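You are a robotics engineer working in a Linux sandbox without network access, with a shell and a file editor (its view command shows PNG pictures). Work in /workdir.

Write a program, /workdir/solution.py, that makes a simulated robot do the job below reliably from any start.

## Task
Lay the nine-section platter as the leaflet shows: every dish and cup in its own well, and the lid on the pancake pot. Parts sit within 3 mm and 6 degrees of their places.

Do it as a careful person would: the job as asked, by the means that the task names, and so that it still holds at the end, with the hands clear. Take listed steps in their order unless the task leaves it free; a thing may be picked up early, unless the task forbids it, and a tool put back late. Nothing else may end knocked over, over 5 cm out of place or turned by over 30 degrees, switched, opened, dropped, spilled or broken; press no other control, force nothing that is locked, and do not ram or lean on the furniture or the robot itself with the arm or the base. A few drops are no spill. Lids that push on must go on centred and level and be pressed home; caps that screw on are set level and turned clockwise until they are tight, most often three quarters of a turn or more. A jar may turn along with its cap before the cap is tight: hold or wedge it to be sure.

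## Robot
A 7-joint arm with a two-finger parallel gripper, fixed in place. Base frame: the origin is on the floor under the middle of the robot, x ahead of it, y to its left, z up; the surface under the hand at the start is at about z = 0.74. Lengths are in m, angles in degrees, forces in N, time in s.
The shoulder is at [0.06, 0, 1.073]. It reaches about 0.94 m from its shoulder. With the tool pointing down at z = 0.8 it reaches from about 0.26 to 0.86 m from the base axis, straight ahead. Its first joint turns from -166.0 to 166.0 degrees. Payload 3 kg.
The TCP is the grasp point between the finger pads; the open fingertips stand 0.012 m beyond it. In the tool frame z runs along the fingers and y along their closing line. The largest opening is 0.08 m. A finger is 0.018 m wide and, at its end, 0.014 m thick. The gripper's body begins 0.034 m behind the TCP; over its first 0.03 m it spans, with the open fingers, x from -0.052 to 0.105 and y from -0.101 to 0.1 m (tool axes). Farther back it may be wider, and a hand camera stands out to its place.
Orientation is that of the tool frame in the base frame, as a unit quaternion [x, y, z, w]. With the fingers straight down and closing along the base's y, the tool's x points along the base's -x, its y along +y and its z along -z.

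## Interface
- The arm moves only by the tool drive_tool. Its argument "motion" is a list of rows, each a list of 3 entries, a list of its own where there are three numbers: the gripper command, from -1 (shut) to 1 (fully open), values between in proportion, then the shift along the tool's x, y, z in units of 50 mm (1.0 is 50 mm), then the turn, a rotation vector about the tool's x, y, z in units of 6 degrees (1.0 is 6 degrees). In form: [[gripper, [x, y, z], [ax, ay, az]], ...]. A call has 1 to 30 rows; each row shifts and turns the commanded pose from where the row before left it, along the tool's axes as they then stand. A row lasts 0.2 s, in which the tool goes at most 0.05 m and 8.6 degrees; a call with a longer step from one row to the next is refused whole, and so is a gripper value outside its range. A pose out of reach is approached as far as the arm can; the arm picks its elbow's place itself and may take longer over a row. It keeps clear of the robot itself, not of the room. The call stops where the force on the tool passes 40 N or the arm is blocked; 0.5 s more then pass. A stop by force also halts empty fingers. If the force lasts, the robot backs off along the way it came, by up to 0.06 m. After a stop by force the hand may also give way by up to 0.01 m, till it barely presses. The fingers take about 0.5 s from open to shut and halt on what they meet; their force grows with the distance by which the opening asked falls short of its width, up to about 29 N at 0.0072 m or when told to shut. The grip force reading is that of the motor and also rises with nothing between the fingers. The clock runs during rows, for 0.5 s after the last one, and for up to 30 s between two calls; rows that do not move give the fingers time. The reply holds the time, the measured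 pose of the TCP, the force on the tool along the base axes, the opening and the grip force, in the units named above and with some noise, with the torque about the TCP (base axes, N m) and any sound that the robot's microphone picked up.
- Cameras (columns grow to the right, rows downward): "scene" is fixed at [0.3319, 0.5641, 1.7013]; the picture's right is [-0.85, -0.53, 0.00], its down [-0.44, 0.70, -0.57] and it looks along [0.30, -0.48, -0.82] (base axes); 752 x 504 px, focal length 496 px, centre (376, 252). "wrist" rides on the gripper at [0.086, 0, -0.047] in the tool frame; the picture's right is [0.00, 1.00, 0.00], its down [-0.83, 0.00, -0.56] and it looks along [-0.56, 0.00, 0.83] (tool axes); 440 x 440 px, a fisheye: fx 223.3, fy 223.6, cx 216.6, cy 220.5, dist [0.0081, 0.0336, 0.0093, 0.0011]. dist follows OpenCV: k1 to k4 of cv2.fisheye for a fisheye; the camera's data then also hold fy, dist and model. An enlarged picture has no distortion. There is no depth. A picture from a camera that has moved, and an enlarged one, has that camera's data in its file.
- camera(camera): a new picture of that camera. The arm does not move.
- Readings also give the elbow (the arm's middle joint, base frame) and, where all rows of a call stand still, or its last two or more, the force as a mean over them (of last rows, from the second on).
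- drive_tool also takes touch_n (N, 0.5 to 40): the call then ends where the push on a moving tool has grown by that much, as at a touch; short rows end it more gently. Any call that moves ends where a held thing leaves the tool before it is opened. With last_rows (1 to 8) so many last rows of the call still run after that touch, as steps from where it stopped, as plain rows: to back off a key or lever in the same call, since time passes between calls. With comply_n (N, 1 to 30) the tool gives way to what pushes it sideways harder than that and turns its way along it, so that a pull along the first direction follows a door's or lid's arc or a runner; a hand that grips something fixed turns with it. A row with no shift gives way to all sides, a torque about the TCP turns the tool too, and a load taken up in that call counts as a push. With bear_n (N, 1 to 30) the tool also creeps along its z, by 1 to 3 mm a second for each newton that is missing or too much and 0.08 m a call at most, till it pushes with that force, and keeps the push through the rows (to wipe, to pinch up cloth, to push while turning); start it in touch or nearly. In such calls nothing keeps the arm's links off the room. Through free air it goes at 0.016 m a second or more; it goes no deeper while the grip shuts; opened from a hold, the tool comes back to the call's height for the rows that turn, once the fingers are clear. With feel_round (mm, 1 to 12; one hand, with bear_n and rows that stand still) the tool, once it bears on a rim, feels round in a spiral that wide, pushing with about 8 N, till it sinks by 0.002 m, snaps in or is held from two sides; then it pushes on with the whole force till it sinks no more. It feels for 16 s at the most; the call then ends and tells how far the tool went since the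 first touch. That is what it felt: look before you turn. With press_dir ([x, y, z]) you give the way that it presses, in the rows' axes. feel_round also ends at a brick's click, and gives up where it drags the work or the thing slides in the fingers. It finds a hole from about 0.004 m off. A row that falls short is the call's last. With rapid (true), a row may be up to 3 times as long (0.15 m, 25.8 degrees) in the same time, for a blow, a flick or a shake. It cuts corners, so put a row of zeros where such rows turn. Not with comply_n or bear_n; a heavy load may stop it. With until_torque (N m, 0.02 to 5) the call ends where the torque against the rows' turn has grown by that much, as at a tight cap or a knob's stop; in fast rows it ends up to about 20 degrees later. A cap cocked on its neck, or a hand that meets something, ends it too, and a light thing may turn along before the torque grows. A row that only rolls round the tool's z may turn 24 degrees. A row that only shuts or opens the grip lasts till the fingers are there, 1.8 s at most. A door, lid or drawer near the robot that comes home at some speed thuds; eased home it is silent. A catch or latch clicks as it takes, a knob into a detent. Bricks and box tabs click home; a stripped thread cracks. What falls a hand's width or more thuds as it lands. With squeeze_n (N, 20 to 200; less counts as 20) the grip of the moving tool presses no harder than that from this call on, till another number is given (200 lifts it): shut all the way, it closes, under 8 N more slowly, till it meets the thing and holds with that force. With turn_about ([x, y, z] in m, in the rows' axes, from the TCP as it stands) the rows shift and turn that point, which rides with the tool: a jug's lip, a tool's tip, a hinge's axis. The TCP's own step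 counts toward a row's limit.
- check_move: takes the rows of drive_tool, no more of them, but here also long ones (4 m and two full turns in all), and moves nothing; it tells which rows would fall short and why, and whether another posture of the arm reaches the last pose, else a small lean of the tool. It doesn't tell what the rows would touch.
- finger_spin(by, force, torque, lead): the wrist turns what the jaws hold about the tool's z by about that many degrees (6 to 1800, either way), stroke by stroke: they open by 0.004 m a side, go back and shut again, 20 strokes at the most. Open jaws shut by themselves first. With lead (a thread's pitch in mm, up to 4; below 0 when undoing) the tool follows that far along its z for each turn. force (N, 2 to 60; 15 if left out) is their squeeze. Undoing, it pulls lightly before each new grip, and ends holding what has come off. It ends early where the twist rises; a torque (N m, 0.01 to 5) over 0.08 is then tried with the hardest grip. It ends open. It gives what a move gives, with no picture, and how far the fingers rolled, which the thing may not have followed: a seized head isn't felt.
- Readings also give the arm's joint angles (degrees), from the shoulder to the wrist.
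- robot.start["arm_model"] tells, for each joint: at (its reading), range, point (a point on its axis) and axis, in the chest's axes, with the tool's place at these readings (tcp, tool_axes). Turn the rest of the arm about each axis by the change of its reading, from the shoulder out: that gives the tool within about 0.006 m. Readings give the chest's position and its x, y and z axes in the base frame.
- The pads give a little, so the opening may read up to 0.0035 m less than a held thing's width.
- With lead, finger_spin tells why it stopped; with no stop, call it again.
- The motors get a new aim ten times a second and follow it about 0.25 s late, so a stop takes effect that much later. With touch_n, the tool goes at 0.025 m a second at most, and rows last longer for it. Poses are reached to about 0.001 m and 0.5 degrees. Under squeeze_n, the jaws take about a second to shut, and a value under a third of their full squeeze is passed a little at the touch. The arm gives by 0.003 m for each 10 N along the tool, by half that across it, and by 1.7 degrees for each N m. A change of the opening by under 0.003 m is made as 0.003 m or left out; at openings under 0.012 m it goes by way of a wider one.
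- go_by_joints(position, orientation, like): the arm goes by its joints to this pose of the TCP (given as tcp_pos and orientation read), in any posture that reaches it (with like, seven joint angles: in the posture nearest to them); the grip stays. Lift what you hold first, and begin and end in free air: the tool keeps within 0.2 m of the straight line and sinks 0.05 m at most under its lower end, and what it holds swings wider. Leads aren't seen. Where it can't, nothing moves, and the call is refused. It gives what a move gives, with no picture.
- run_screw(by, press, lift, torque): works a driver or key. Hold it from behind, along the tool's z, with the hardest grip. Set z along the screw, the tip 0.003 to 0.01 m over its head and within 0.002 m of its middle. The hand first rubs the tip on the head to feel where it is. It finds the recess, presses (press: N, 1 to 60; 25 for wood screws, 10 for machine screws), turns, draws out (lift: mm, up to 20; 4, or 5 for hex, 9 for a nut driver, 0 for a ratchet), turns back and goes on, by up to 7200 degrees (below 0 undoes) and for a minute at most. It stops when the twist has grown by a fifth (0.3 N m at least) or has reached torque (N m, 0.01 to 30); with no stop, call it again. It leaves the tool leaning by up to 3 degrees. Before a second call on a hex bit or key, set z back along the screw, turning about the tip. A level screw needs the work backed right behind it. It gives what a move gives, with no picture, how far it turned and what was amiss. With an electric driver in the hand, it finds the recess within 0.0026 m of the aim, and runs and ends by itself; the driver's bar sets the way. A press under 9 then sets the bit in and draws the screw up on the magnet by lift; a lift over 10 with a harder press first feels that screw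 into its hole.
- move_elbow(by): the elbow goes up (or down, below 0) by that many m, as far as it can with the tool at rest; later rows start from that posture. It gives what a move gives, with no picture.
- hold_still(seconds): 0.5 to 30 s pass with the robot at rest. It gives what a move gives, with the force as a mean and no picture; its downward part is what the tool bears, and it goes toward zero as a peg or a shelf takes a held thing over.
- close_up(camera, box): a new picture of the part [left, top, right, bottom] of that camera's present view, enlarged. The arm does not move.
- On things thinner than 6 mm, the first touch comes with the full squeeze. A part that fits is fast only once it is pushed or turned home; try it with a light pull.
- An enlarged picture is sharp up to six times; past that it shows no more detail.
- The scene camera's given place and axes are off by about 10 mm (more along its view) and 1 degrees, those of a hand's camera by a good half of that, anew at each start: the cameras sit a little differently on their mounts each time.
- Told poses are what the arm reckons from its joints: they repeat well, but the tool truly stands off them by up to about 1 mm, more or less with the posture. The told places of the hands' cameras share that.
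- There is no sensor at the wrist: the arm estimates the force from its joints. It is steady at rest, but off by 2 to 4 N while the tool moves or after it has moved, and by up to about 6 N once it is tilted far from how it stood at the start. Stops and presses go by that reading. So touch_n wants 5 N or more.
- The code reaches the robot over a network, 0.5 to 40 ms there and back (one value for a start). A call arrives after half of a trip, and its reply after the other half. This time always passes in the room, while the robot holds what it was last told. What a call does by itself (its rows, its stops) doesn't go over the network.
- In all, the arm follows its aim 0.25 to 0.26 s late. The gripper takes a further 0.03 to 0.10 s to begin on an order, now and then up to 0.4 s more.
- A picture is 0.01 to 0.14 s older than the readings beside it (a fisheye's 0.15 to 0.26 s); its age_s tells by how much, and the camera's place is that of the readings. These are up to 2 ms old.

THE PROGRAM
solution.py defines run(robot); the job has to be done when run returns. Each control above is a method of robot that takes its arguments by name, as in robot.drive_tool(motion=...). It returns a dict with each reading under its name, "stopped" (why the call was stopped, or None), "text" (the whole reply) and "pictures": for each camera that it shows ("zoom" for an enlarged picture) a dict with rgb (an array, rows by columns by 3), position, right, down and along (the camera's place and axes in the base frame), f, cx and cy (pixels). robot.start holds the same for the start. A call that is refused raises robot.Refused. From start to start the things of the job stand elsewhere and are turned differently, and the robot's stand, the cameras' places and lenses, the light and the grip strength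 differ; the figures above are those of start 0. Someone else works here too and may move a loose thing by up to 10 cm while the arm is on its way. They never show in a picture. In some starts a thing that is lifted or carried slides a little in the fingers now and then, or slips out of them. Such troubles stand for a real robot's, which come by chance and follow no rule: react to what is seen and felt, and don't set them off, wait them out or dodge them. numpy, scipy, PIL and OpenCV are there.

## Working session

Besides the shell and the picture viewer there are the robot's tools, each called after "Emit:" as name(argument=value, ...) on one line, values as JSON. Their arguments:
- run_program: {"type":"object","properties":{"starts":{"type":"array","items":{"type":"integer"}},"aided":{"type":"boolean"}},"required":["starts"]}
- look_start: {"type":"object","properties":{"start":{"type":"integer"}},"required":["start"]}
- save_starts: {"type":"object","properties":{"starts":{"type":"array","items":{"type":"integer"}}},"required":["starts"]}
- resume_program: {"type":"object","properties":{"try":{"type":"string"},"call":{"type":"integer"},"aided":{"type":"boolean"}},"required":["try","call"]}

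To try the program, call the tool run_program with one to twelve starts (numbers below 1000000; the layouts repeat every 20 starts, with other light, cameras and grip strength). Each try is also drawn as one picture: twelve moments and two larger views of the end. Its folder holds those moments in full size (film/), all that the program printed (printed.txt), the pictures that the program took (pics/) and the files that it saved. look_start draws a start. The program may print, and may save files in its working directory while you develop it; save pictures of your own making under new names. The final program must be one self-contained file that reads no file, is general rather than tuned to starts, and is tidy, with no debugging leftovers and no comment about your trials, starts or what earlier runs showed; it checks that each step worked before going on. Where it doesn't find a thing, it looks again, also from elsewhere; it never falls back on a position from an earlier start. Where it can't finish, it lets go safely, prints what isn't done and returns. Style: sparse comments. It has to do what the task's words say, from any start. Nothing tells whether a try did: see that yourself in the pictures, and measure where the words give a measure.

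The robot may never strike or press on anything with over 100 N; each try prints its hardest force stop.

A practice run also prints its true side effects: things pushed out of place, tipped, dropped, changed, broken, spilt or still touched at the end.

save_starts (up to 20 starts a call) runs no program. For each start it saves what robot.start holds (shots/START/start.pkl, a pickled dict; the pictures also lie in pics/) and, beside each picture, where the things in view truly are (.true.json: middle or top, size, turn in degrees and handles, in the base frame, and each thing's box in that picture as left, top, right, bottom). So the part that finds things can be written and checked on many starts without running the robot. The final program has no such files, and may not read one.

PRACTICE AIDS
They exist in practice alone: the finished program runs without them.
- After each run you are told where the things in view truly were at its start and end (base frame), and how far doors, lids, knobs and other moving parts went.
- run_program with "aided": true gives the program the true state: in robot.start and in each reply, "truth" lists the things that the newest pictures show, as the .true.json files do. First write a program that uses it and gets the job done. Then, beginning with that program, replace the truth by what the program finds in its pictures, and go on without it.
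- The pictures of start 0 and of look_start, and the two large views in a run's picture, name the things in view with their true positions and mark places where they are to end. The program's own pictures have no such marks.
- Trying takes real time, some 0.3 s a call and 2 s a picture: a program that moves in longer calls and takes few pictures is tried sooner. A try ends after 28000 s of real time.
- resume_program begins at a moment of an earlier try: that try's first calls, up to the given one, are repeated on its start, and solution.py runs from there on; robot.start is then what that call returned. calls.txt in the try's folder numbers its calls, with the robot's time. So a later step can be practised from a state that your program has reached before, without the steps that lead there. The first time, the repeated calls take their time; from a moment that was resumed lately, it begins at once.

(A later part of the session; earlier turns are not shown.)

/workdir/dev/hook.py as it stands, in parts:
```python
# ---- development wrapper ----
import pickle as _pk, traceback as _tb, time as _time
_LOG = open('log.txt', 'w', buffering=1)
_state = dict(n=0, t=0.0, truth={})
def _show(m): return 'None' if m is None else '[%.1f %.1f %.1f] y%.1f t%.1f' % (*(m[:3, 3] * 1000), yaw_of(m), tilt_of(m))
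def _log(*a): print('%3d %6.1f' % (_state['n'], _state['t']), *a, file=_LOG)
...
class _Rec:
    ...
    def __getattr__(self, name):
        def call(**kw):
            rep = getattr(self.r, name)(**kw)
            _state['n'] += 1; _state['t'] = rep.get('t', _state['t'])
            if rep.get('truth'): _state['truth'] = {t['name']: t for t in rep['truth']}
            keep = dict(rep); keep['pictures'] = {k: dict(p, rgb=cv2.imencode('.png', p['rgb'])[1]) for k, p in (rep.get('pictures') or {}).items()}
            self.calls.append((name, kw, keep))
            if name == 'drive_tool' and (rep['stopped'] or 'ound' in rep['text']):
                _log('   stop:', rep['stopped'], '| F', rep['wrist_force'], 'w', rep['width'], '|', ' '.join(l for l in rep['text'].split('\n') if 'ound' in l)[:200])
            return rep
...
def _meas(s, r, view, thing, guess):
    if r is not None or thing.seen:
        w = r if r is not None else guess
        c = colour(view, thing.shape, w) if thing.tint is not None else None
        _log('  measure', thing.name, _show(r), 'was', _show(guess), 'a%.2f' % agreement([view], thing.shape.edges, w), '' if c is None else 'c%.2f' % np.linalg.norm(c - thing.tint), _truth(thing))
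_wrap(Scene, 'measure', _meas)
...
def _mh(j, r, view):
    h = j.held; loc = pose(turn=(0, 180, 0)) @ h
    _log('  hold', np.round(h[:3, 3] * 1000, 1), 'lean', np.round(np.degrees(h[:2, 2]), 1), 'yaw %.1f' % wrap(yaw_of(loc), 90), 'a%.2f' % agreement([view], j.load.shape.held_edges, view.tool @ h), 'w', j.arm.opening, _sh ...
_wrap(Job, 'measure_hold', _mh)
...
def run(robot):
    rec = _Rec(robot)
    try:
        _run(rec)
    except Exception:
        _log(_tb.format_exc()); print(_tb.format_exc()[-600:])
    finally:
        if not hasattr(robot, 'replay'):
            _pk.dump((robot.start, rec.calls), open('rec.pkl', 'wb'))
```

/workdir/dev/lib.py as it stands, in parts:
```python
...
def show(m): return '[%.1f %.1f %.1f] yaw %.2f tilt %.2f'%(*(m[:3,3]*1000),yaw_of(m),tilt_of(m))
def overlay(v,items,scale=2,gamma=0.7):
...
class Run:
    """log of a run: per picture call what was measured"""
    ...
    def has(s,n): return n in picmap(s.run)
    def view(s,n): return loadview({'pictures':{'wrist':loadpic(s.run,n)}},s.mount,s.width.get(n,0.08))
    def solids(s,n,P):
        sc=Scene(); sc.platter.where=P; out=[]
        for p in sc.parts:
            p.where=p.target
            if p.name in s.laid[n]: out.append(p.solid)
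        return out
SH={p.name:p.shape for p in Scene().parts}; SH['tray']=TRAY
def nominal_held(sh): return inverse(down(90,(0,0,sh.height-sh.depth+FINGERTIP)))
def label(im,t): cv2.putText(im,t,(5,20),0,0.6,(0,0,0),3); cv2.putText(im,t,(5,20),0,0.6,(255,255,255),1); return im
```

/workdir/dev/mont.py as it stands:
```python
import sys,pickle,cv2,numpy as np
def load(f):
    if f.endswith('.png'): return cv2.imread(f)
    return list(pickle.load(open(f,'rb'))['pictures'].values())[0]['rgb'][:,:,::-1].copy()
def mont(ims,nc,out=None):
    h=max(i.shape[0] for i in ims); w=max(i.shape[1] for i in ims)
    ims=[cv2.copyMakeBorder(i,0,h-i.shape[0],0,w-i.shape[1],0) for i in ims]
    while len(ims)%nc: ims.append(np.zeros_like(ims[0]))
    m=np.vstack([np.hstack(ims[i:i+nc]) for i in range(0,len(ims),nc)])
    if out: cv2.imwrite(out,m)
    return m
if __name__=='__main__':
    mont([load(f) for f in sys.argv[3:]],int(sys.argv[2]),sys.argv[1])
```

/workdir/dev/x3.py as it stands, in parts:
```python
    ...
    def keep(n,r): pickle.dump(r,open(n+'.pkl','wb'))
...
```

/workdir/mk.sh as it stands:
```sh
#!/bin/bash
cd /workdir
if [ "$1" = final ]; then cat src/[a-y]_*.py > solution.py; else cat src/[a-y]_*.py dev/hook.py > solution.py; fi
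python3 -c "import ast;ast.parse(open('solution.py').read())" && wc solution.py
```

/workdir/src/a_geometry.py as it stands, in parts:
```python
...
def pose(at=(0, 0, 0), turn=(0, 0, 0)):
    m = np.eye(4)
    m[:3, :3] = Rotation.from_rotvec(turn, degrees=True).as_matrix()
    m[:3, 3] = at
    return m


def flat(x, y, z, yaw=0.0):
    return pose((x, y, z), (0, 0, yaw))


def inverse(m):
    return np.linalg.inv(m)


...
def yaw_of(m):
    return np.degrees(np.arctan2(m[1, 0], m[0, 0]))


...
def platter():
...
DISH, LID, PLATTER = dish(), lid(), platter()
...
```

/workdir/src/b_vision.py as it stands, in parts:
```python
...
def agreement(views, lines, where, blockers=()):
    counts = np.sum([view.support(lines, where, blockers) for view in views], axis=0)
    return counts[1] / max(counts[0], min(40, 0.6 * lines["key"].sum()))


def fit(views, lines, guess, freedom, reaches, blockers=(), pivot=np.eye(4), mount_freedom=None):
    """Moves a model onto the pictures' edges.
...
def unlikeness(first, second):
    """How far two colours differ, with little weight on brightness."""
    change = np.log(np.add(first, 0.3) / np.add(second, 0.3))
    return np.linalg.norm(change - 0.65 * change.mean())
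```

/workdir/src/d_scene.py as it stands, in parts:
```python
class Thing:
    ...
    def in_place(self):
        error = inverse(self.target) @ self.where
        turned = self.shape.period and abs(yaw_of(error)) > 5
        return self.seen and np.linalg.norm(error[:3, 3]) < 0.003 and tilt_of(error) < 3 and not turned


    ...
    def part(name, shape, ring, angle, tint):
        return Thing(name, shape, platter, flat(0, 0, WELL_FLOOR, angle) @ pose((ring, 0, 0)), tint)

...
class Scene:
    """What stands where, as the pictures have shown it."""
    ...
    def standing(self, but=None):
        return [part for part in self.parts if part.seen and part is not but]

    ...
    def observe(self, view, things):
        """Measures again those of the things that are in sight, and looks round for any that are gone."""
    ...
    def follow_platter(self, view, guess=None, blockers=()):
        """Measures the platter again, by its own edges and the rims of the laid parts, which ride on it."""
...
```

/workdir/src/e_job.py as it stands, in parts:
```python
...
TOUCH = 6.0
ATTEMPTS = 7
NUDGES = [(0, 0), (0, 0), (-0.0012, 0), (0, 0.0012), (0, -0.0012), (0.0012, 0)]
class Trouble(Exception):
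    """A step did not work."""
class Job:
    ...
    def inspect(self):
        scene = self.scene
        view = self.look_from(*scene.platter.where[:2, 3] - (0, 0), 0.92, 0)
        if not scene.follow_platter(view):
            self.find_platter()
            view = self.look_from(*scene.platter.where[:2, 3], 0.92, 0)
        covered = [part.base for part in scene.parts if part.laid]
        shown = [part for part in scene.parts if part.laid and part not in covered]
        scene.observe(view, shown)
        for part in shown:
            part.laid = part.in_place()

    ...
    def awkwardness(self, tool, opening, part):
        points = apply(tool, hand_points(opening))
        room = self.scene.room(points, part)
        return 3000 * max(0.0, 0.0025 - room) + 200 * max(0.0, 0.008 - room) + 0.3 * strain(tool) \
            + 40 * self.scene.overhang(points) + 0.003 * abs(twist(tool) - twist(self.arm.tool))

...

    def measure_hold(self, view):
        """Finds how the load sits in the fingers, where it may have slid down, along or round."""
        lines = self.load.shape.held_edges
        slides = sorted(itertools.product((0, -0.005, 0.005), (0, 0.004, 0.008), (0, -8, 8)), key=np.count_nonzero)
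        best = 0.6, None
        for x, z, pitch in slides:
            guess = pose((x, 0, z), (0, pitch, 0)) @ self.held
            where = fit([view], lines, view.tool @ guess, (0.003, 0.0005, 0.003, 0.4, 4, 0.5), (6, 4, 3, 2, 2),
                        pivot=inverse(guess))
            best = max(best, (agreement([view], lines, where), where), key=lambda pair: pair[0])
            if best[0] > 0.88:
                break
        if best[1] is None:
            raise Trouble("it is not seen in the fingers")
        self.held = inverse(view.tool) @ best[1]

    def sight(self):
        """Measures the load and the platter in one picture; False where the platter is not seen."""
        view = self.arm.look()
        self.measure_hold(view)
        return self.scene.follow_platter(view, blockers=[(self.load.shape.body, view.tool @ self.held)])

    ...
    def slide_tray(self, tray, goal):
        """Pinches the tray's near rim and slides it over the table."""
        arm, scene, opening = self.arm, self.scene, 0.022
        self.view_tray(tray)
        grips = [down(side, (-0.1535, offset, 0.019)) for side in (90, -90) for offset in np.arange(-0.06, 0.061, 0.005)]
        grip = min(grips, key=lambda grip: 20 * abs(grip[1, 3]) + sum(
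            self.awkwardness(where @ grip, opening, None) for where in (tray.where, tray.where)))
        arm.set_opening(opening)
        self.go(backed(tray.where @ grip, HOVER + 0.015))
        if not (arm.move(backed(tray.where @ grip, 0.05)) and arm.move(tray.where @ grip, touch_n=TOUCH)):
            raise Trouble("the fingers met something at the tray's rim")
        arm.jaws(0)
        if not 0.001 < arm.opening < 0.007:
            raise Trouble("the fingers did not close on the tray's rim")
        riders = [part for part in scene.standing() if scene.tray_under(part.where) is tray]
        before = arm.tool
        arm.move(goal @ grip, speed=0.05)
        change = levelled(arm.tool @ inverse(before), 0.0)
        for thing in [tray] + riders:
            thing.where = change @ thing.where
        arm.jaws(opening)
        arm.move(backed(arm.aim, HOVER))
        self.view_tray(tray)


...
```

```bash
cd /workdir && python3 - <<'EOF'
p='src/e_job.py'; s=open(p).read()
old=s[s.index("    def measure_hold"):s.index("    def sight")]
new='''    def measure_hold(self, view):
        """Finds how the load sits in the fingers, where it may have slid down, along or round."""
        lines, blockers = self.load.shape.held_edges, [part.solid for part in self.scene.standing()]

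        def trial(x, z, pitch):
            guess = pose((x, 0, z), (0, pitch, 0)) @ self.held
            where = fit([view], lines, view.tool @ guess, (0.003, 0.0005, 0.003, 0.4, 4 if pitch else 0.05, 0.5),
                        (3, 2, 2), blockers, inverse(guess))
            held = inverse(view.tool) @ where
            doubt = 0.06 * bool(pitch) + 5 * np.linalg.norm(held[:3, 3] - self.held[:3, 3])
            return agreement([view], lines, where, blockers) - doubt, held

        score, held = trial(0, 0, 0)
        if score < 0.87:
            slides = itertools.product(np.arange(-3, 4) * 0.0025, np.arange(-2, 5) * 0.0025, (0, -4, 4, -11, 11))
            score, held = max(itertools.starmap(trial, slides), key=lambda result: result[0])
        if score < 0.5:
            raise Trouble("it is not seen in the fingers")
        self.held = held

'''
s=s.replace(old,new)
s=s.replace("*scene.platter.where[:2, 3] - (0, 0), 0.92","*scene.platter.where[:2, 3], 0.92")
s=s.replace('''        grip = min(grips, key=lambda grip: 20 * abs(grip[1, 3]) + sum(
            self.awkwardness(where @ grip, opening, None) for where in (tray.where, tray.where)))
''','''        grip = min(grips, key=lambda grip: 10 * abs(grip[1, 3]) + self.awkwardness(tray.where @ grip, opening, None))
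''')
s=s.replace("ATTEMPTS = 7","ATTEMPTS = 5")
open(p,'w').write(s)
p='dev/hook.py'; s=open(p).read()
s=s.replace('''            keep = dict(rep); keep['pictures'] = {k: dict(p, rgb=cv2.imencode('.png', p['rgb'])[1]) for k, p in (rep.get('pictures') or {}).items()}
            self.calls.append((name, kw, keep))
''','''            if _state['n'] > _CAP: raise RuntimeError('call cap')
''')
s=s.replace("_state = dict(","_CAP = 480\n_state = dict(")
s=s[:s.index("    finally:")]+"    _log('END'); print('calls', _state['n'], 't', _state['t'])\n"
s=s.replace("np.linalg.norm(c - thing.tint)","unlikeness(c, thing.tint)")
s=s.replace("agreement([view], j.load.shape.held_edges, view.tool @ h)","agreement([view], j.load.shape.held_edges, view.tool @ h, [p.solid for p in j.scene.standing()])")
s=s.replace("import pickle as _pk, traceback as _tb, time as _time","import traceback as _tb")
open(p,'w').write(s)
EOF
cat > dev/t14.py <<'EOF'
# replay the measures of a logged run with the present code
from lib import *
for run in sys.argv[1:]:
    R=Run(run); sc=Scene(); by={p.name:p for p in sc.parts}; bad=0; tot=0; A=[]
    for n,ev in R.ev.items():
        if not R.has(n): continue
        pl=[e for e in ev if e[0]=='platter']
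        if not pl or n>1000 and n%5: continue
        v=R.view(n)
        if sc.platter.where is None: sc.platter.where=pl[0][2]; sc.platter.seen=True
        for p in sc.parts:
            if p.name not in R.laid[n]: p.seen=p.laid=False
        B=[]
        if R.load[n]:
            sh=SH[R.load[n]]; B=[(sh.body,v.tool@nominal_held(sh)),(sh.body,v.tool@flat(0,0,0,180)@nominal_held(sh))]
        for p in sc.parts:
            if p.name in R.laid[n] and not p.laid: p.where=p.target; p.seen=True
        ok=sc.follow_platter(v,blockers=B); tot+=1
        A.append((*sc.platter.where[:3,3]*1000,yaw_of(sc.platter.where)))
        if not ok: print(n,'platter fails',R.load[n],pl[0][3])
        for p in sc.parts:
            if p.seen and not p.laid:
                sc.observe(v,[p]); p.laid=p.in_place(); print(n,p.name,p.seen,p.laid,show(inverse(p.target)@p.where))
    print(tot,np.mean(A,0),np.std(A,0),np.ptp(A,axis=0))
EOF
time python3 dev/t14.py runs/008_start0 runs/008_start3
```

```text
42 cucumber dish True True [0.3 -0.3 -0.0] yaw 0.05 tilt 0.10
59 carrot dish True True [-0.1 0.5 0.0] yaw 0.16 tilt 0.06
76 egg yolk dish True True [-0.4 -0.5 0.0] yaw -0.14 tilt 0.14
101 beef dish True True [-0.1 -0.2 0.0] yaw 0.10 tilt 0.26
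118 shrimp dish True True [-0.3 -0.3 0.0] yaw 0.02 tilt 0.06
135 cabbage dish True True [0.1 -0.6 0.0] yaw -0.19 tilt 0.16
152 pepper dish True True [0.3 0.1 -0.0] yaw 0.12 tilt 0.31
345 mushroom dish True True [0.3 -0.9 0.0] yaw -0.03 tilt 0.30
373 bean paste cup True True [0.6 -0.5 -0.0] yaw 0.07 tilt 0.07
390 pesto cup True True [0.0 0.3 0.0] yaw 0.02 tilt 0.09
571 mustard cup True True [-0.9 0.2 0.0] yaw -0.01 tilt 0.18
604 pancake pot True True [0.8 -1.1 0.0] yaw 0.08 tilt 0.12
1275 chilli paste cup True True [0.3 -0.5 -0.0] yaw 0.13 tilt 0.23
255 [586.68  13.5  739.79 -22.17] [0.3  0.31 0.29 0.11] [2.24 2.63 2.1  1.1 ]
42 cucumber dish True True [-0.0 0.2 -0.0] yaw 0.13 tilt 0.06
60 carrot dish True True [-0.2 -0.2 -0.0] yaw -0.29 tilt 0.19
217 egg yolk dish True True [-0.4 -0.0 -0.0] yaw 0.01 tilt 0.05
238 beef dish True True [-0.4 -0.7 -0.0] yaw 0.16 tilt 0.13
255 shrimp dish True True [-0.6 -0.2 0.0] yaw 0.14 tilt 0.14
272 cabbage dish True True [-0.8 0.4 0.0] yaw 0.46 tilt 0.16
289 pepper dish True True [0.3 0.2 -0.0] yaw -0.58 tilt 0.22
326 mushroom dish True True [0.1 1.0 0.0] yaw -0.07 tilt 0.26
472 bean paste cup True True [-1.1 -0.3 0.0] yaw 0.03 tilt 0.32
665 platter fails None False
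669 platter fails None False
673 platter fails None False
677 platter fails None False
681 platter fails None False
685 platter fails None False
689 platter fails None False
693 platter fails None False
697 platter fails None False
701 platter fails None False
705 platter fails None False
709 platter fails None False
713 platter fails None False
717 platter fails None False
721 platter fails None False
725 platter fails None False
729 platter fails None False
733 platter fails None False
737 platter fails None False
741 platter fails None False
745 platter fails None False
749 platter fails None False
753 platter fails None False
757 platter fails None False
761 platter fails None False
765 platter fails None False
769 platter fails None False
773 platter fails None False
777 platter fails None False
781 platter fails None False
785 platter fails None False
789 platter fails None False
793 platter fails None False
797 platter fails None False
801 platter fails None False
805 platter fails None False
809 platter fails None False
813 platter fails None False
817 platter fails None False
821 platter fails None False
825 platter fails None False
852 mustard cup True True [-0.9 0.7 -0.0] yaw -0.10 tilt 0.23
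871 pancake pot True True [0.2 -0.4 -0.0] yaw -0.00 tilt 0.14
1455 platter fails None False
1475 platter fails None False
1495 platter fails None False
1515 platter fails None False
1535 platter fails None False
1555 platter fails None False
1575 platter fails None False
1595 platter fails None False
2160 platter fails None False
2180 platter fails None False
2200 platter fails None False
2220 platter fails None False
2240 platter fails None False
2260 platter fails None False
2280 platter fails None False
2300 platter fails None False
2320 platter fails None False
382 [591.99 164.56 739.61  32.43] [0.54 0.51 0.33 0.05] [3.39 2.99 1.82 0.67]
real	0m30.790s
user	0m30.084s
sys	0m0.630s
```

```bash
cd /workdir && awk '$1>=470 && $1<=500 || $1>=650 && $1<=675' runs/008_start3/log.txt | cut -c1-170; cat > dev/t15.py <<'EOF'
from lib import *
R=Run(sys.argv[1]); ims=[]
for n in map(int,sys.argv[2:]):
    v=R.view(n); P=[q for m in range(n,0,-1) for q in R.ev.get(m,[]) if q[0]=='platter'][0][2]
    ims.append(label(overlay(v,[(PLATTER.edges,P,R.solids(n,P))],scale=1.5),str(n)))
cv2.imwrite('dev/o.png',np.hstack(ims))
EOF
python3 dev/t15.py runs/008_start3 490 665 1455
```

```text
471  561.0  move True [559.4  29.6 853. ] psi -58 tw 61 err [-0.1  0.8 -0.2]  w 0.0442
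472  561.0   platter True [591.7 165.4 740.3] y32.3 t0.1 n104 a0.91 TRUE [592. 164. 740.] y-58.0 t0
472  561.0   measure bean paste cup [560.6 30.0 750.3] y-147.2 t0.0 was [560.8 29.1 749.7] y-147.2 t0.1 a1.00 c0.19 TRUE [561.  28. 750.] y33.0 t0
472  561.0 LAY pesto cup
473  564.4  move True [376.2 428.4 847. ] psi 0 tw 54 err [-0.6 -0.2 -0.6]  w 0.0523
474  564.4   measure pesto cup [375.0 429.7 744.0] y0.0 t0.0 was [376.2 428.4 744.0] y0.0 t0.0 a1.00 c0.36 TRUE [376. 429. 744.] y2.0 t0
474  564.4   measure lid [372.3 510.1 744.0] y0.0 t0.0 was [372.9 508.8 744.0] y0.0 t0.0 a0.96 c0.13 TRUE [373. 509. 744.] y2.0 t0
474  564.4 PICK pesto cup
475  565.6  move True [375.  429.7 827. ] psi 0 tw 54 err [ 0.  -0.1  0.4]  w 0.0523
476  568.7  move True [375.  429.7 772. ] psi 0 tw 54 err [-0.5  0.4 -0.4] {'touch_n': 6.0} w 0.0523
478  571.8  move True [374.7 429.9 825. ] psi 0 tw 54 err [ 0.1 -0.2  0.5]  w 0.0333
479  571.8   hold [-1.   0.3 28.1] lean [ 0.1 -0.1] yaw 0.0 a0.93 w 0.0333 [375.8 430.0 797.4] y-89.8 t0.1 TRUE [376. 429. 798.] y2.0 t0
479  571.8 PUT pesto cup
480  574.4  move True [453.9 196.3 825.2] psi -28 tw 54 err [-0.5 -0.1 -1.6]  w 0.0333
481  574.4   hold [-0.4  0.4 27.9] lean [-0.5 -0.1] yaw 0.0 a0.97 w 0.0333 [453.9 196.5 795.7] y-117.8 t0.8 TRUE [454. 196. 796.] y-26.0 t0
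481  574.4   platter False [591.7 165.4 740.3] y32.3 t0.1 n69 a0.32 TRUE [592. 164. 740.] y-58.0 t0
481  574.4 FIND_PLATTER
482  576.9  move True [ 591.7  165.4 1000. ] psi -0 tw 17 err [-0.8 -0.5 -0.1]  w 0.0333
483  576.9   platter True [592.7 164.5 739.8] y32.4 t0.0 n251 a0.93 TRUE [592. 164. 740.] y-58.0 t0
484  579.9  move True [455.2 194.8 825.1] psi 2 tw 24 err [ 0.5  0.2 -0.2]  w 0.0333
485  579.9   hold [-0.8  0.4 28.4] lean [-0.4 -0.2] yaw 0.0 a0.95 w 0.0333 [456.9 195.4 796.5] y-87.6 t0.5 TRUE [457. 195. 797.] y4.0 t1
485  579.9   platter False [592.7 164.5 739.8] y32.4 t0.0 n52 a0.25 TRUE [592. 164. 740.] y-58.0 t0
485  579.9 FIND_PLATTER
486  582.5  move True [ 592.7  164.5 1000. ] psi -0 tw 17 err [-0.4  0.3 -0.3]  w 0.0333
487  582.5   platter True [592.7 164.6 739.8] y32.4 t0.0 n251 a0.94 TRUE [592. 164. 740.] y-58.0 t0
488  585.5  move True [454.9 194.8 825.5] psi 2 tw 24 err [ 0.6 -0.6 -0.1]  w 0.0333
489  585.5   hold [-0.3  0.4 28.1] lean [-0.3 -0.3] yaw 0.0 a0.95 w 0.0333 [456.0 194.6 797.3] y-87.7 t0.2 TRUE [456. 194. 797.] y4.0 t0
489  585.5   platter False [592.7 164.6 739.8] y32.4 t0.0 n52 a0.26 TRUE [592. 164. 740.] y-58.0 t0
489  585.5 FIND_PLATTER
490  588.0  move True [ 592.7  164.6 1000. ] psi -0 tw 17 err [ 0.4  0.3 -0.2]  w 0.0333
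491  588.0   platter True [592.5 164.6 739.6] y32.4 t0.0 n251 a0.93 TRUE [592. 164. 740.] y-58.0 t0
492  591.0  move True [455.2 194.9 825.2] psi 2 tw 24 err [-0.2  0.1  0.2]  w 0.0333
493  591.0   hold [-0.6  0.6 28.1] lean [-0.4 -0.3] yaw 0.0 a0.97 w 0.0333 [455.6 195.5 797.3] y-87.9 t0.3 TRUE [456. 195. 798.] y4.0 t0
493  591.0   platter False [592.5 164.6 739.6] y32.4 t0.0 n50 a0.26 TRUE [592. 164. 740.] y-58.0 t0
493  591.0 FIND_PLATTER
494  593.5  move True [ 592.5  164.6 1000. ] psi -0 tw 17 err [-0.5  0.4 -0.1]  w 0.0333
495  593.5   platter True [592.4 164.9 739.8] y32.5 t0.1 n251 a0.93 TRUE [592. 164. 740.] y-58.0 t0
495  593.5 TROUBLE its place is not in view
495  593.5 LET_GO
496  597.1  move True [374.2 429.3 825.2] psi 0 tw 54 err [0.  1.4 0.3]  w 0.0333
497  600.2    stop: stopped in row 6: the force on the tool changed by as much as was asked; the commanded pose now lies on the row's line, as far along as the tool got |
497  600.2  move False [374.2 430.1 767. ] psi 0 tw 54 err [-0.1 -0.1  4.9] {'touch_n': 6.0} w 0.0333
497  600.2 RELEASE pesto cup off [129.8 -212.1 -5.8] y102.9 t0.2 open 0.044
499  603.4  move True [373.6 430.4 846.9] psi 0 tw 54 err [-0.3 -0.2 -0.4]  w 0.0442
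499  603.4 LAY pesto cup
500  604.5  move True [375.  430.1 846.8] psi 0 tw 53 err [-0.3 -0.3 -0.1]  w 0.0523
650  828.7  move True [454.8 194.8 824.9] psi 2 tw 24 err [-0.6  0.  -0.1]  w 0.0333
651  828.7   hold [-1.1  0.2 28. ] lean [-0.1 -0.1] yaw 0.1 a0.98 w 0.0333 [455.4 194.9 796.8] y-87.9 t0.2 TRUE [456. 195. 797.] y4.0 t0
651  828.7   platter False [592.5 164.6 739.6] y32.4 t0.0 n51 a0.27 TRUE [592. 164. 740.] y-58.0 t0
651  828.7 FIND_PLATTER
652  831.3  move True [ 592.5  164.6 1000. ] psi -0 tw 17 err [-0.4  0.4 -0.3]  w 0.0333
653  831.3   platter True [592.3 164.6 739.5] y32.4 t0.0 n251 a0.93 TRUE [592. 164. 740.] y-58.0 t0
654  834.4  move True [454.4 195.  825.1] psi 2 tw 24 err [-0.2 -0.5  0.4]  w 0.0333
655  834.4   hold [-1.3  0.4 28.1] lean [-0.  -0.1] yaw 0.1 a0.96 w 0.0333 [455.5 194.8 797.4] y-87.5 t0.1 TRUE [456. 194. 798.] y5.0 t0
655  834.4   platter False [592.3 164.6 739.5] y32.4 t0.0 n51 a0.28 TRUE [592. 164. 740.] y-58.0 t0
655  834.4 FIND_PLATTER
656  837.0  move True [ 592.3  164.6 1000. ] psi -0 tw 17 err [-0.4 -0.5  0.9]  w 0.0333
657  837.0   platter True [592.8 164.8 739.8] y32.4 t0.1 n251 a0.93 TRUE [592. 164. 740.] y-58.0 t0
657  837.0 TROUBLE its place is not in view
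657  837.0 LET_GO
658  840.8  move True [371.7 432.2 825.2] psi -0 tw 54 err [0.4 0.4 0.4]  w 0.0333
659  843.8    stop: stopped in row 6: the force on the tool changed by as much as was asked; the commanded pose now lies on the row's line, as far along as the tool got |
659  843.8  move False [371.9 432.4 767.1] psi -0 tw 54 err [0.3 0.3 4.7] {'touch_n': 6.0} w 0.0333
659  843.8 RELEASE pesto cup off [132.3 -213.9 -6.1] y102.7 t0.1 open 0.044
661  847.1  move True [371.9 432.6 846.8] psi -0 tw 54 err [-0.1  0.2 -0.1]  w 0.0442
661  847.1 LAY chilli paste cup
662  851.0  move True [370.3 588.3 847. ] psi 90 tw -28 err [ 0.2  0.2 -0.6]  w 0.0523
663  851.0   measure chilli paste cup None was [370.3 588.3 744.0] y0.0 t0.0 a0.89 c0.47 TRUE [370. 589. 744.] y2.0 t0
663  851.0   measure lid [373.1 509.4 744.0] y0.0 t0.0 was [372.2 510.2 744.0] y0.0 t0.0 a0.95 c0.08 TRUE [373. 509. 744.] y2.0 t0
663  851.0 SEARCH chilli paste cup
664  852.5  move True [370.3 588.3 890. ] psi 90 tw -27 err [ 0.1 -0.  -0.3]  w 0.0523
665  852.5   platter False [592.8 164.8 739.8] y32.4 t0.1 n0 a0.00 TRUE [592. 164. 740.] y-58.0 t0
665  852.5   measure chilli paste cup [370.2 588.8 744.0] y0.0 t0.0 was [370.3 588.3 744.0] y0.0 t0.0 a1.00 c0.25 TRUE [370. 589. 744.] y2.0 t0
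666  853.8  move True [370.2 588.8 847. ] psi 90 tw -28 err [ 0.3 -0.1  0.3]  w 0.0523
667  853.8   measure chilli paste cup None was [370.2 588.8 744.0] y0.0 t0.0 a0.99 c0.61 TRUE [370. 589. 744.] y2.0 t0
667  853.8   measure lid [373.2 509.4 744.0] y0.0 t0.0 was [373.1 509.4 744.0] y0.0 t0.0 a0.95 c0.09 TRUE [373. 509. 744.] y2.0 t0
667  853.8 SEARCH chilli paste cup
668  855.3  move True [370.2 588.8 890. ] psi 90 tw -28 err [0.2 0.2 0. ]  w 0.0523
669  855.3   platter False [592.8 164.8 739.8] y32.4 t0.1 n0 a0.00 TRUE [592. 164. 740.] y-58.0 t0
669  855.3   measure chilli paste cup [370.5 588.9 744.0] y0.0 t0.0 was [370.2 588.8 744.0] y0.0 t0.0 a1.00 c0.22 TRUE [370. 589. 744.] y2.0 t0
670  856.5  move True [370.5 588.9 847. ] psi 90 tw -28 err [-0.2 -0.5 -0.1]  w 0.0523
671  856.5   measure chilli paste cup None was [370.5 588.9 744.0] y0.0 t0.0 a0.97 c0.63 TRUE [370. 589. 744.] y2.0 t0
671  856.5   measure lid [373.1 509.2 744.0] y0.0 t0.0 was [373.2 509.4 744.0] y0.0 t0.0 a0.95 c0.09 TRUE [373. 509. 744.] y2.0 t0
671  856.5 SEARCH chilli paste cup
672  858.0  move True [370.5 588.9 890. ] psi 90 tw -28 err [ 0.   0.2 -0.1]  w 0.0523
673  858.0   platter False [592.8 164.8 739.8] y32.4 t0.1 n0 a0.00 TRUE [592. 164. 740.] y-58.0 t0
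673  858.0   measure chilli paste cup [370.5 588.8 744.0] y0.0 t0.0 was [370.5 588.9 744.0] y0.0 t0.0 a0.99 c0.20 TRUE [370. 589. 744.] y2.0 t0
674  859.3  move True [370.5 588.8 847. ] psi 90 tw -28 err [-0.3 -0.2 -0.2]  w 0.0523
675  859.3   measure chilli paste cup None was [370.5 588.8 744.0] y0.0 t0.0 a0.96 c0.59 TRUE [370. 589. 744.] y2.0 t0
675  859.3   measure lid [373.3 509.1 744.0] y0.0 t0.0 was [373.1 509.2 744.0] y0.0 t0.0 a0.95 c0.11 TRUE [373. 509. 744.] y2.0 t0
675  859.3 SEARCH chilli paste cupTraceback (most recent call last):
  File "/workdir/dev/t15.py", line 4, in <module>
    v=R.view(n); P=[q for m in range(n,0,-1) for q in R.ev.get(m,[]) if q[0]=='platter'][0][2]
  File "/workdir/dev/lib.py", line 59, in view
    def view(s,n): return loadview({'pictures':{'wrist':loadpic(s.run,n)}},s.mount,s.width.get(n,0.08))
                                                        ~~~~~~~^^^^^^^^^
  File "/workdir/dev/lib.py", line 32, in loadpic
    f='%s/pics/%03d_wrist'%(run,picmap(run)[n]); p=json.load(open(f+'.json')); p['rgb']=cv2.imread(f+'.png')[:,:,::-1].copy(); return p
                                ~~~~~~~~~~~^^^
KeyError: 490
```

View /workdir/dev/o.png

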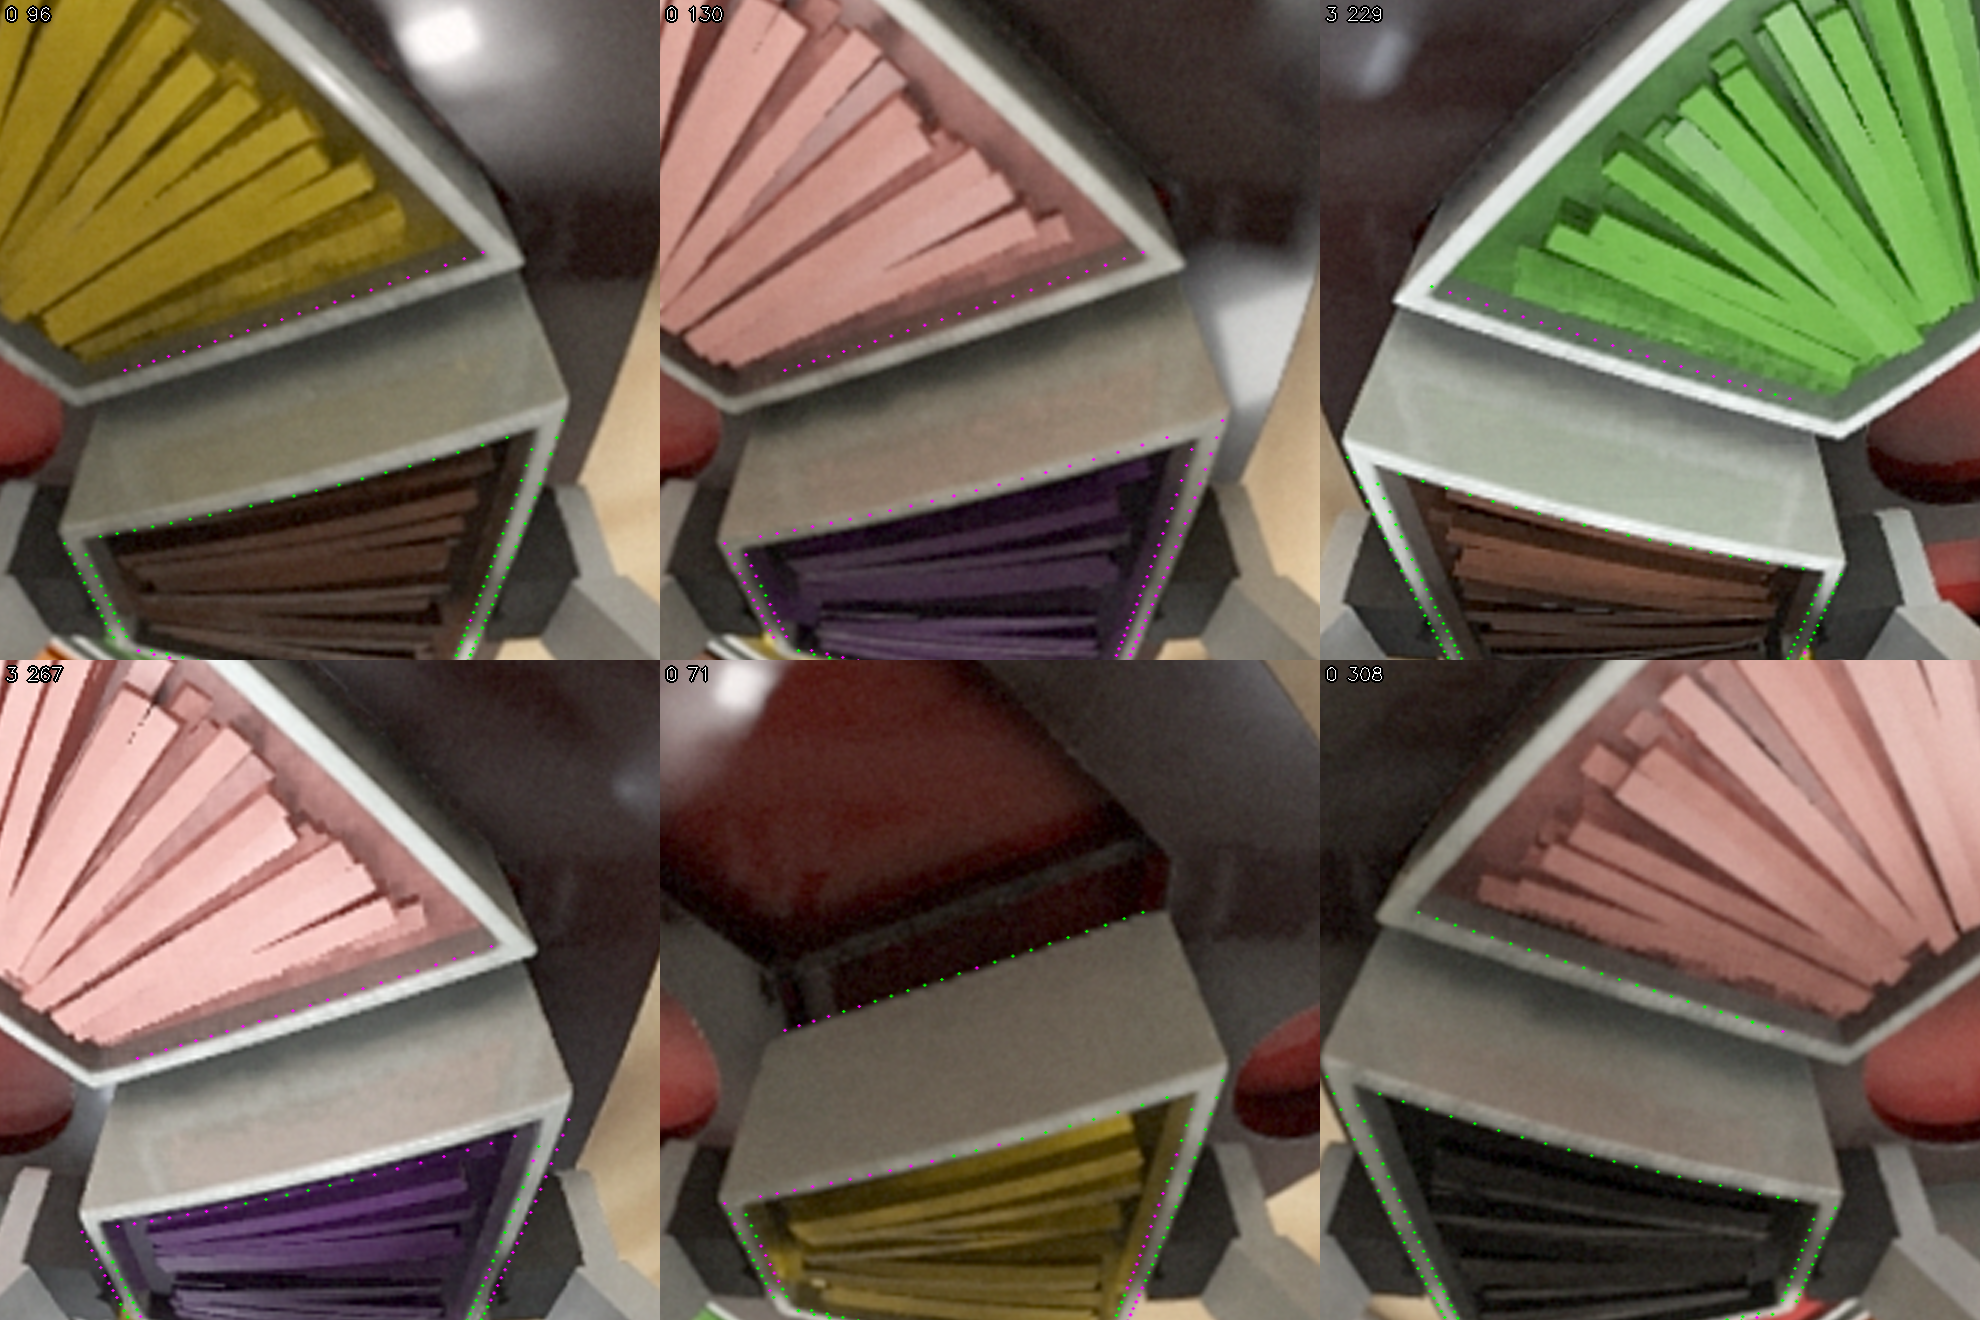

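```bash
cd /workdir && ./mk.sh
```

```text
 1149  6174 52728 solution.py
```

Emit:
run_program(starts=[0,4], aided=true)

```text
start 0: the program ran to its end; ended at 467 s after 278 calls; force stops 0; side effects: none; picture: runs/009_start0/film.png
truly, at the start (base frame, m): lacquer platter middle [0.587, 0.015, 0.751], turned -22.0 degrees; carrot dish middle [0.633, -0.379, 0.759], turned -92.0 degrees; cucumber dish middle [0.733, 0.447, 0.759], turned -80.0 degrees; beef dish middle [0.725, -0.383, 0.759], turned -92.0 degrees; egg yolk dish middle [0.642, 0.432, 0.759], turned 100.0 degrees; cabbage dish middle [0.73, -0.273, 0.759], turned 88.0 degrees; shrimp dish middle [0.752, 0.339, 0.759], turned 100.0 degrees; mushroom dish middle [0.638, -0.269, 0.759], turned -92.0 degrees; pepper dish middle [0.661, 0.323, 0.759], turned -80.0 degrees; mustard cup middle [0.534, -0.24, 0.761], turned -2.0 degrees; chilli paste cup middle [0.535, 0.439, 0.761], turned 10.0 degrees; pesto cup middle [0.562, 0.281, 0.761], turned 10.0 degrees; bean paste cup middle [0.527, -0.4, 0.761], turned -2.0 degrees; pancake pot middle [0.53, -0.32, 0.764], turned -2.0 degrees; pancake pot lid middle [0.548, 0.36, 0.759], turned 10.0 degrees
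truly, at the end (base frame, m): lacquer platter middle [0.587, 0.015, 0.751], turned -22.0 degrees; carrot dish middle [0.656, -0.013, 0.765], turned -112.0 degrees; cucumber dish middle [0.655, 0.044, 0.765], turned -67.0 degrees; beef dish middle [0.616, 0.084, 0.765], turned -22.0 degrees; egg yolk dish middle [0.558, 0.083, 0.765], turned 23.0 degrees; cabbage dish middle [0.518, 0.043, 0.765], turned 68.0 degrees; shrimp dish middle [0.518, -0.014, 0.765], turned 112.0 degrees; mushroom dish middle [0.558, -0.055, 0.765], turned 158.0 degrees; pepper dish middle [0.616, -0.054, 0.765], turned -157.0 degrees; mustard cup middle [0.641, -0.115, 0.767], turned 21.0 degrees; chilli paste cup middle [0.715, 0.069, 0.767], turned 33.0 degrees; pesto cup middle [0.532, 0.144, 0.767], turned -28.0 degrees; bean paste cup middle [0.457, -0.04, 0.767], turned 65.0 degrees; pancake pot middle [0.587, 0.016, 0.77], turned -144.0 degrees; pancake pot lid middle [0.587, 0.015, 0.798], turned -27.0 degrees
The platter is laid.
calls 278 t 467.2

start 4: the program ran to its end; ended at 492 s after 281 calls; force stops 0; side effects: none; picture: runs/009_start4/film.png
truly, at the start (base frame, m): lacquer platter middle [0.617, -0.144, 0.751], turned -28.0 degrees; carrot dish middle [0.653, -0.531, 0.759], turned -90.0 degrees; cucumber dish middle [0.749, 0.289, 0.759], turned -83.0 degrees; beef dish middle [0.745, -0.531, 0.759], turned -90.0 degrees; egg yolk dish middle [0.658, 0.277, 0.759], turned 97.0 degrees; cabbage dish middle [0.745, -0.421, 0.759], turned 90.0 degrees; shrimp dish middle [0.763, 0.18, 0.759], turned 97.0 degrees; mushroom dish middle [0.653, -0.421, 0.759], turned -90.0 degrees; pepper dish middle [0.672, 0.168, 0.759], turned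 -83.0 degrees; mustard cup middle [0.548, -0.396, 0.761], turned 0.0 degrees; chilli paste cup middle [0.551, 0.288, 0.761], turned 7.0 degrees; pesto cup middle [0.571, 0.13, 0.761], turned 7.0 degrees; bean paste cup middle [0.548, -0.556, 0.761], turned 0.0 degrees; pancake pot middle [0.548, -0.476, 0.764], turned 0.0 degrees; pancake pot lid middle [0.561, 0.209, 0.759], turned 7.0 degrees
truly, at the end (base frame, m): lacquer platter middle [0.617, -0.144, 0.751], turned -28.0 degrees; carrot dish middle [0.683, -0.18, 0.765], turned -118.0 degrees; cucumber dish middle [0.689, -0.123, 0.765], turned -73.0 degrees; beef dish middle [0.652, -0.078, 0.765], turned -28.0 degrees; egg yolk dish middle [0.596, -0.073, 0.765], turned 17.0 degrees; cabbage dish middle [0.551, -0.109, 0.765], turned 62.0 degrees; shrimp dish middle [0.546, -0.166, 0.765], turned 107.0 degrees; mushroom dish middle [0.582, -0.21, 0.765], turned 152.0 degrees; pepper dish middle [0.64, -0.215, 0.765], turned -163.0 degrees; mustard cup middle [0.658, -0.278, 0.767], turned 17.0 degrees; chilli paste cup middle [0.751, -0.104, 0.767], turned -66.0 degrees; pesto cup middle [0.575, -0.01, 0.767], turned -35.0 degrees; bean paste cup middle [0.483, -0.185, 0.767], turned 62.0 degrees; pancake pot middle [0.617, -0.145, 0.77], turned -148.0 degrees; pancake pot lid middle [0.616, -0.144, 0.798], turned -37.0 degrees
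The platter is laid.
calls 281 t 492.1
```

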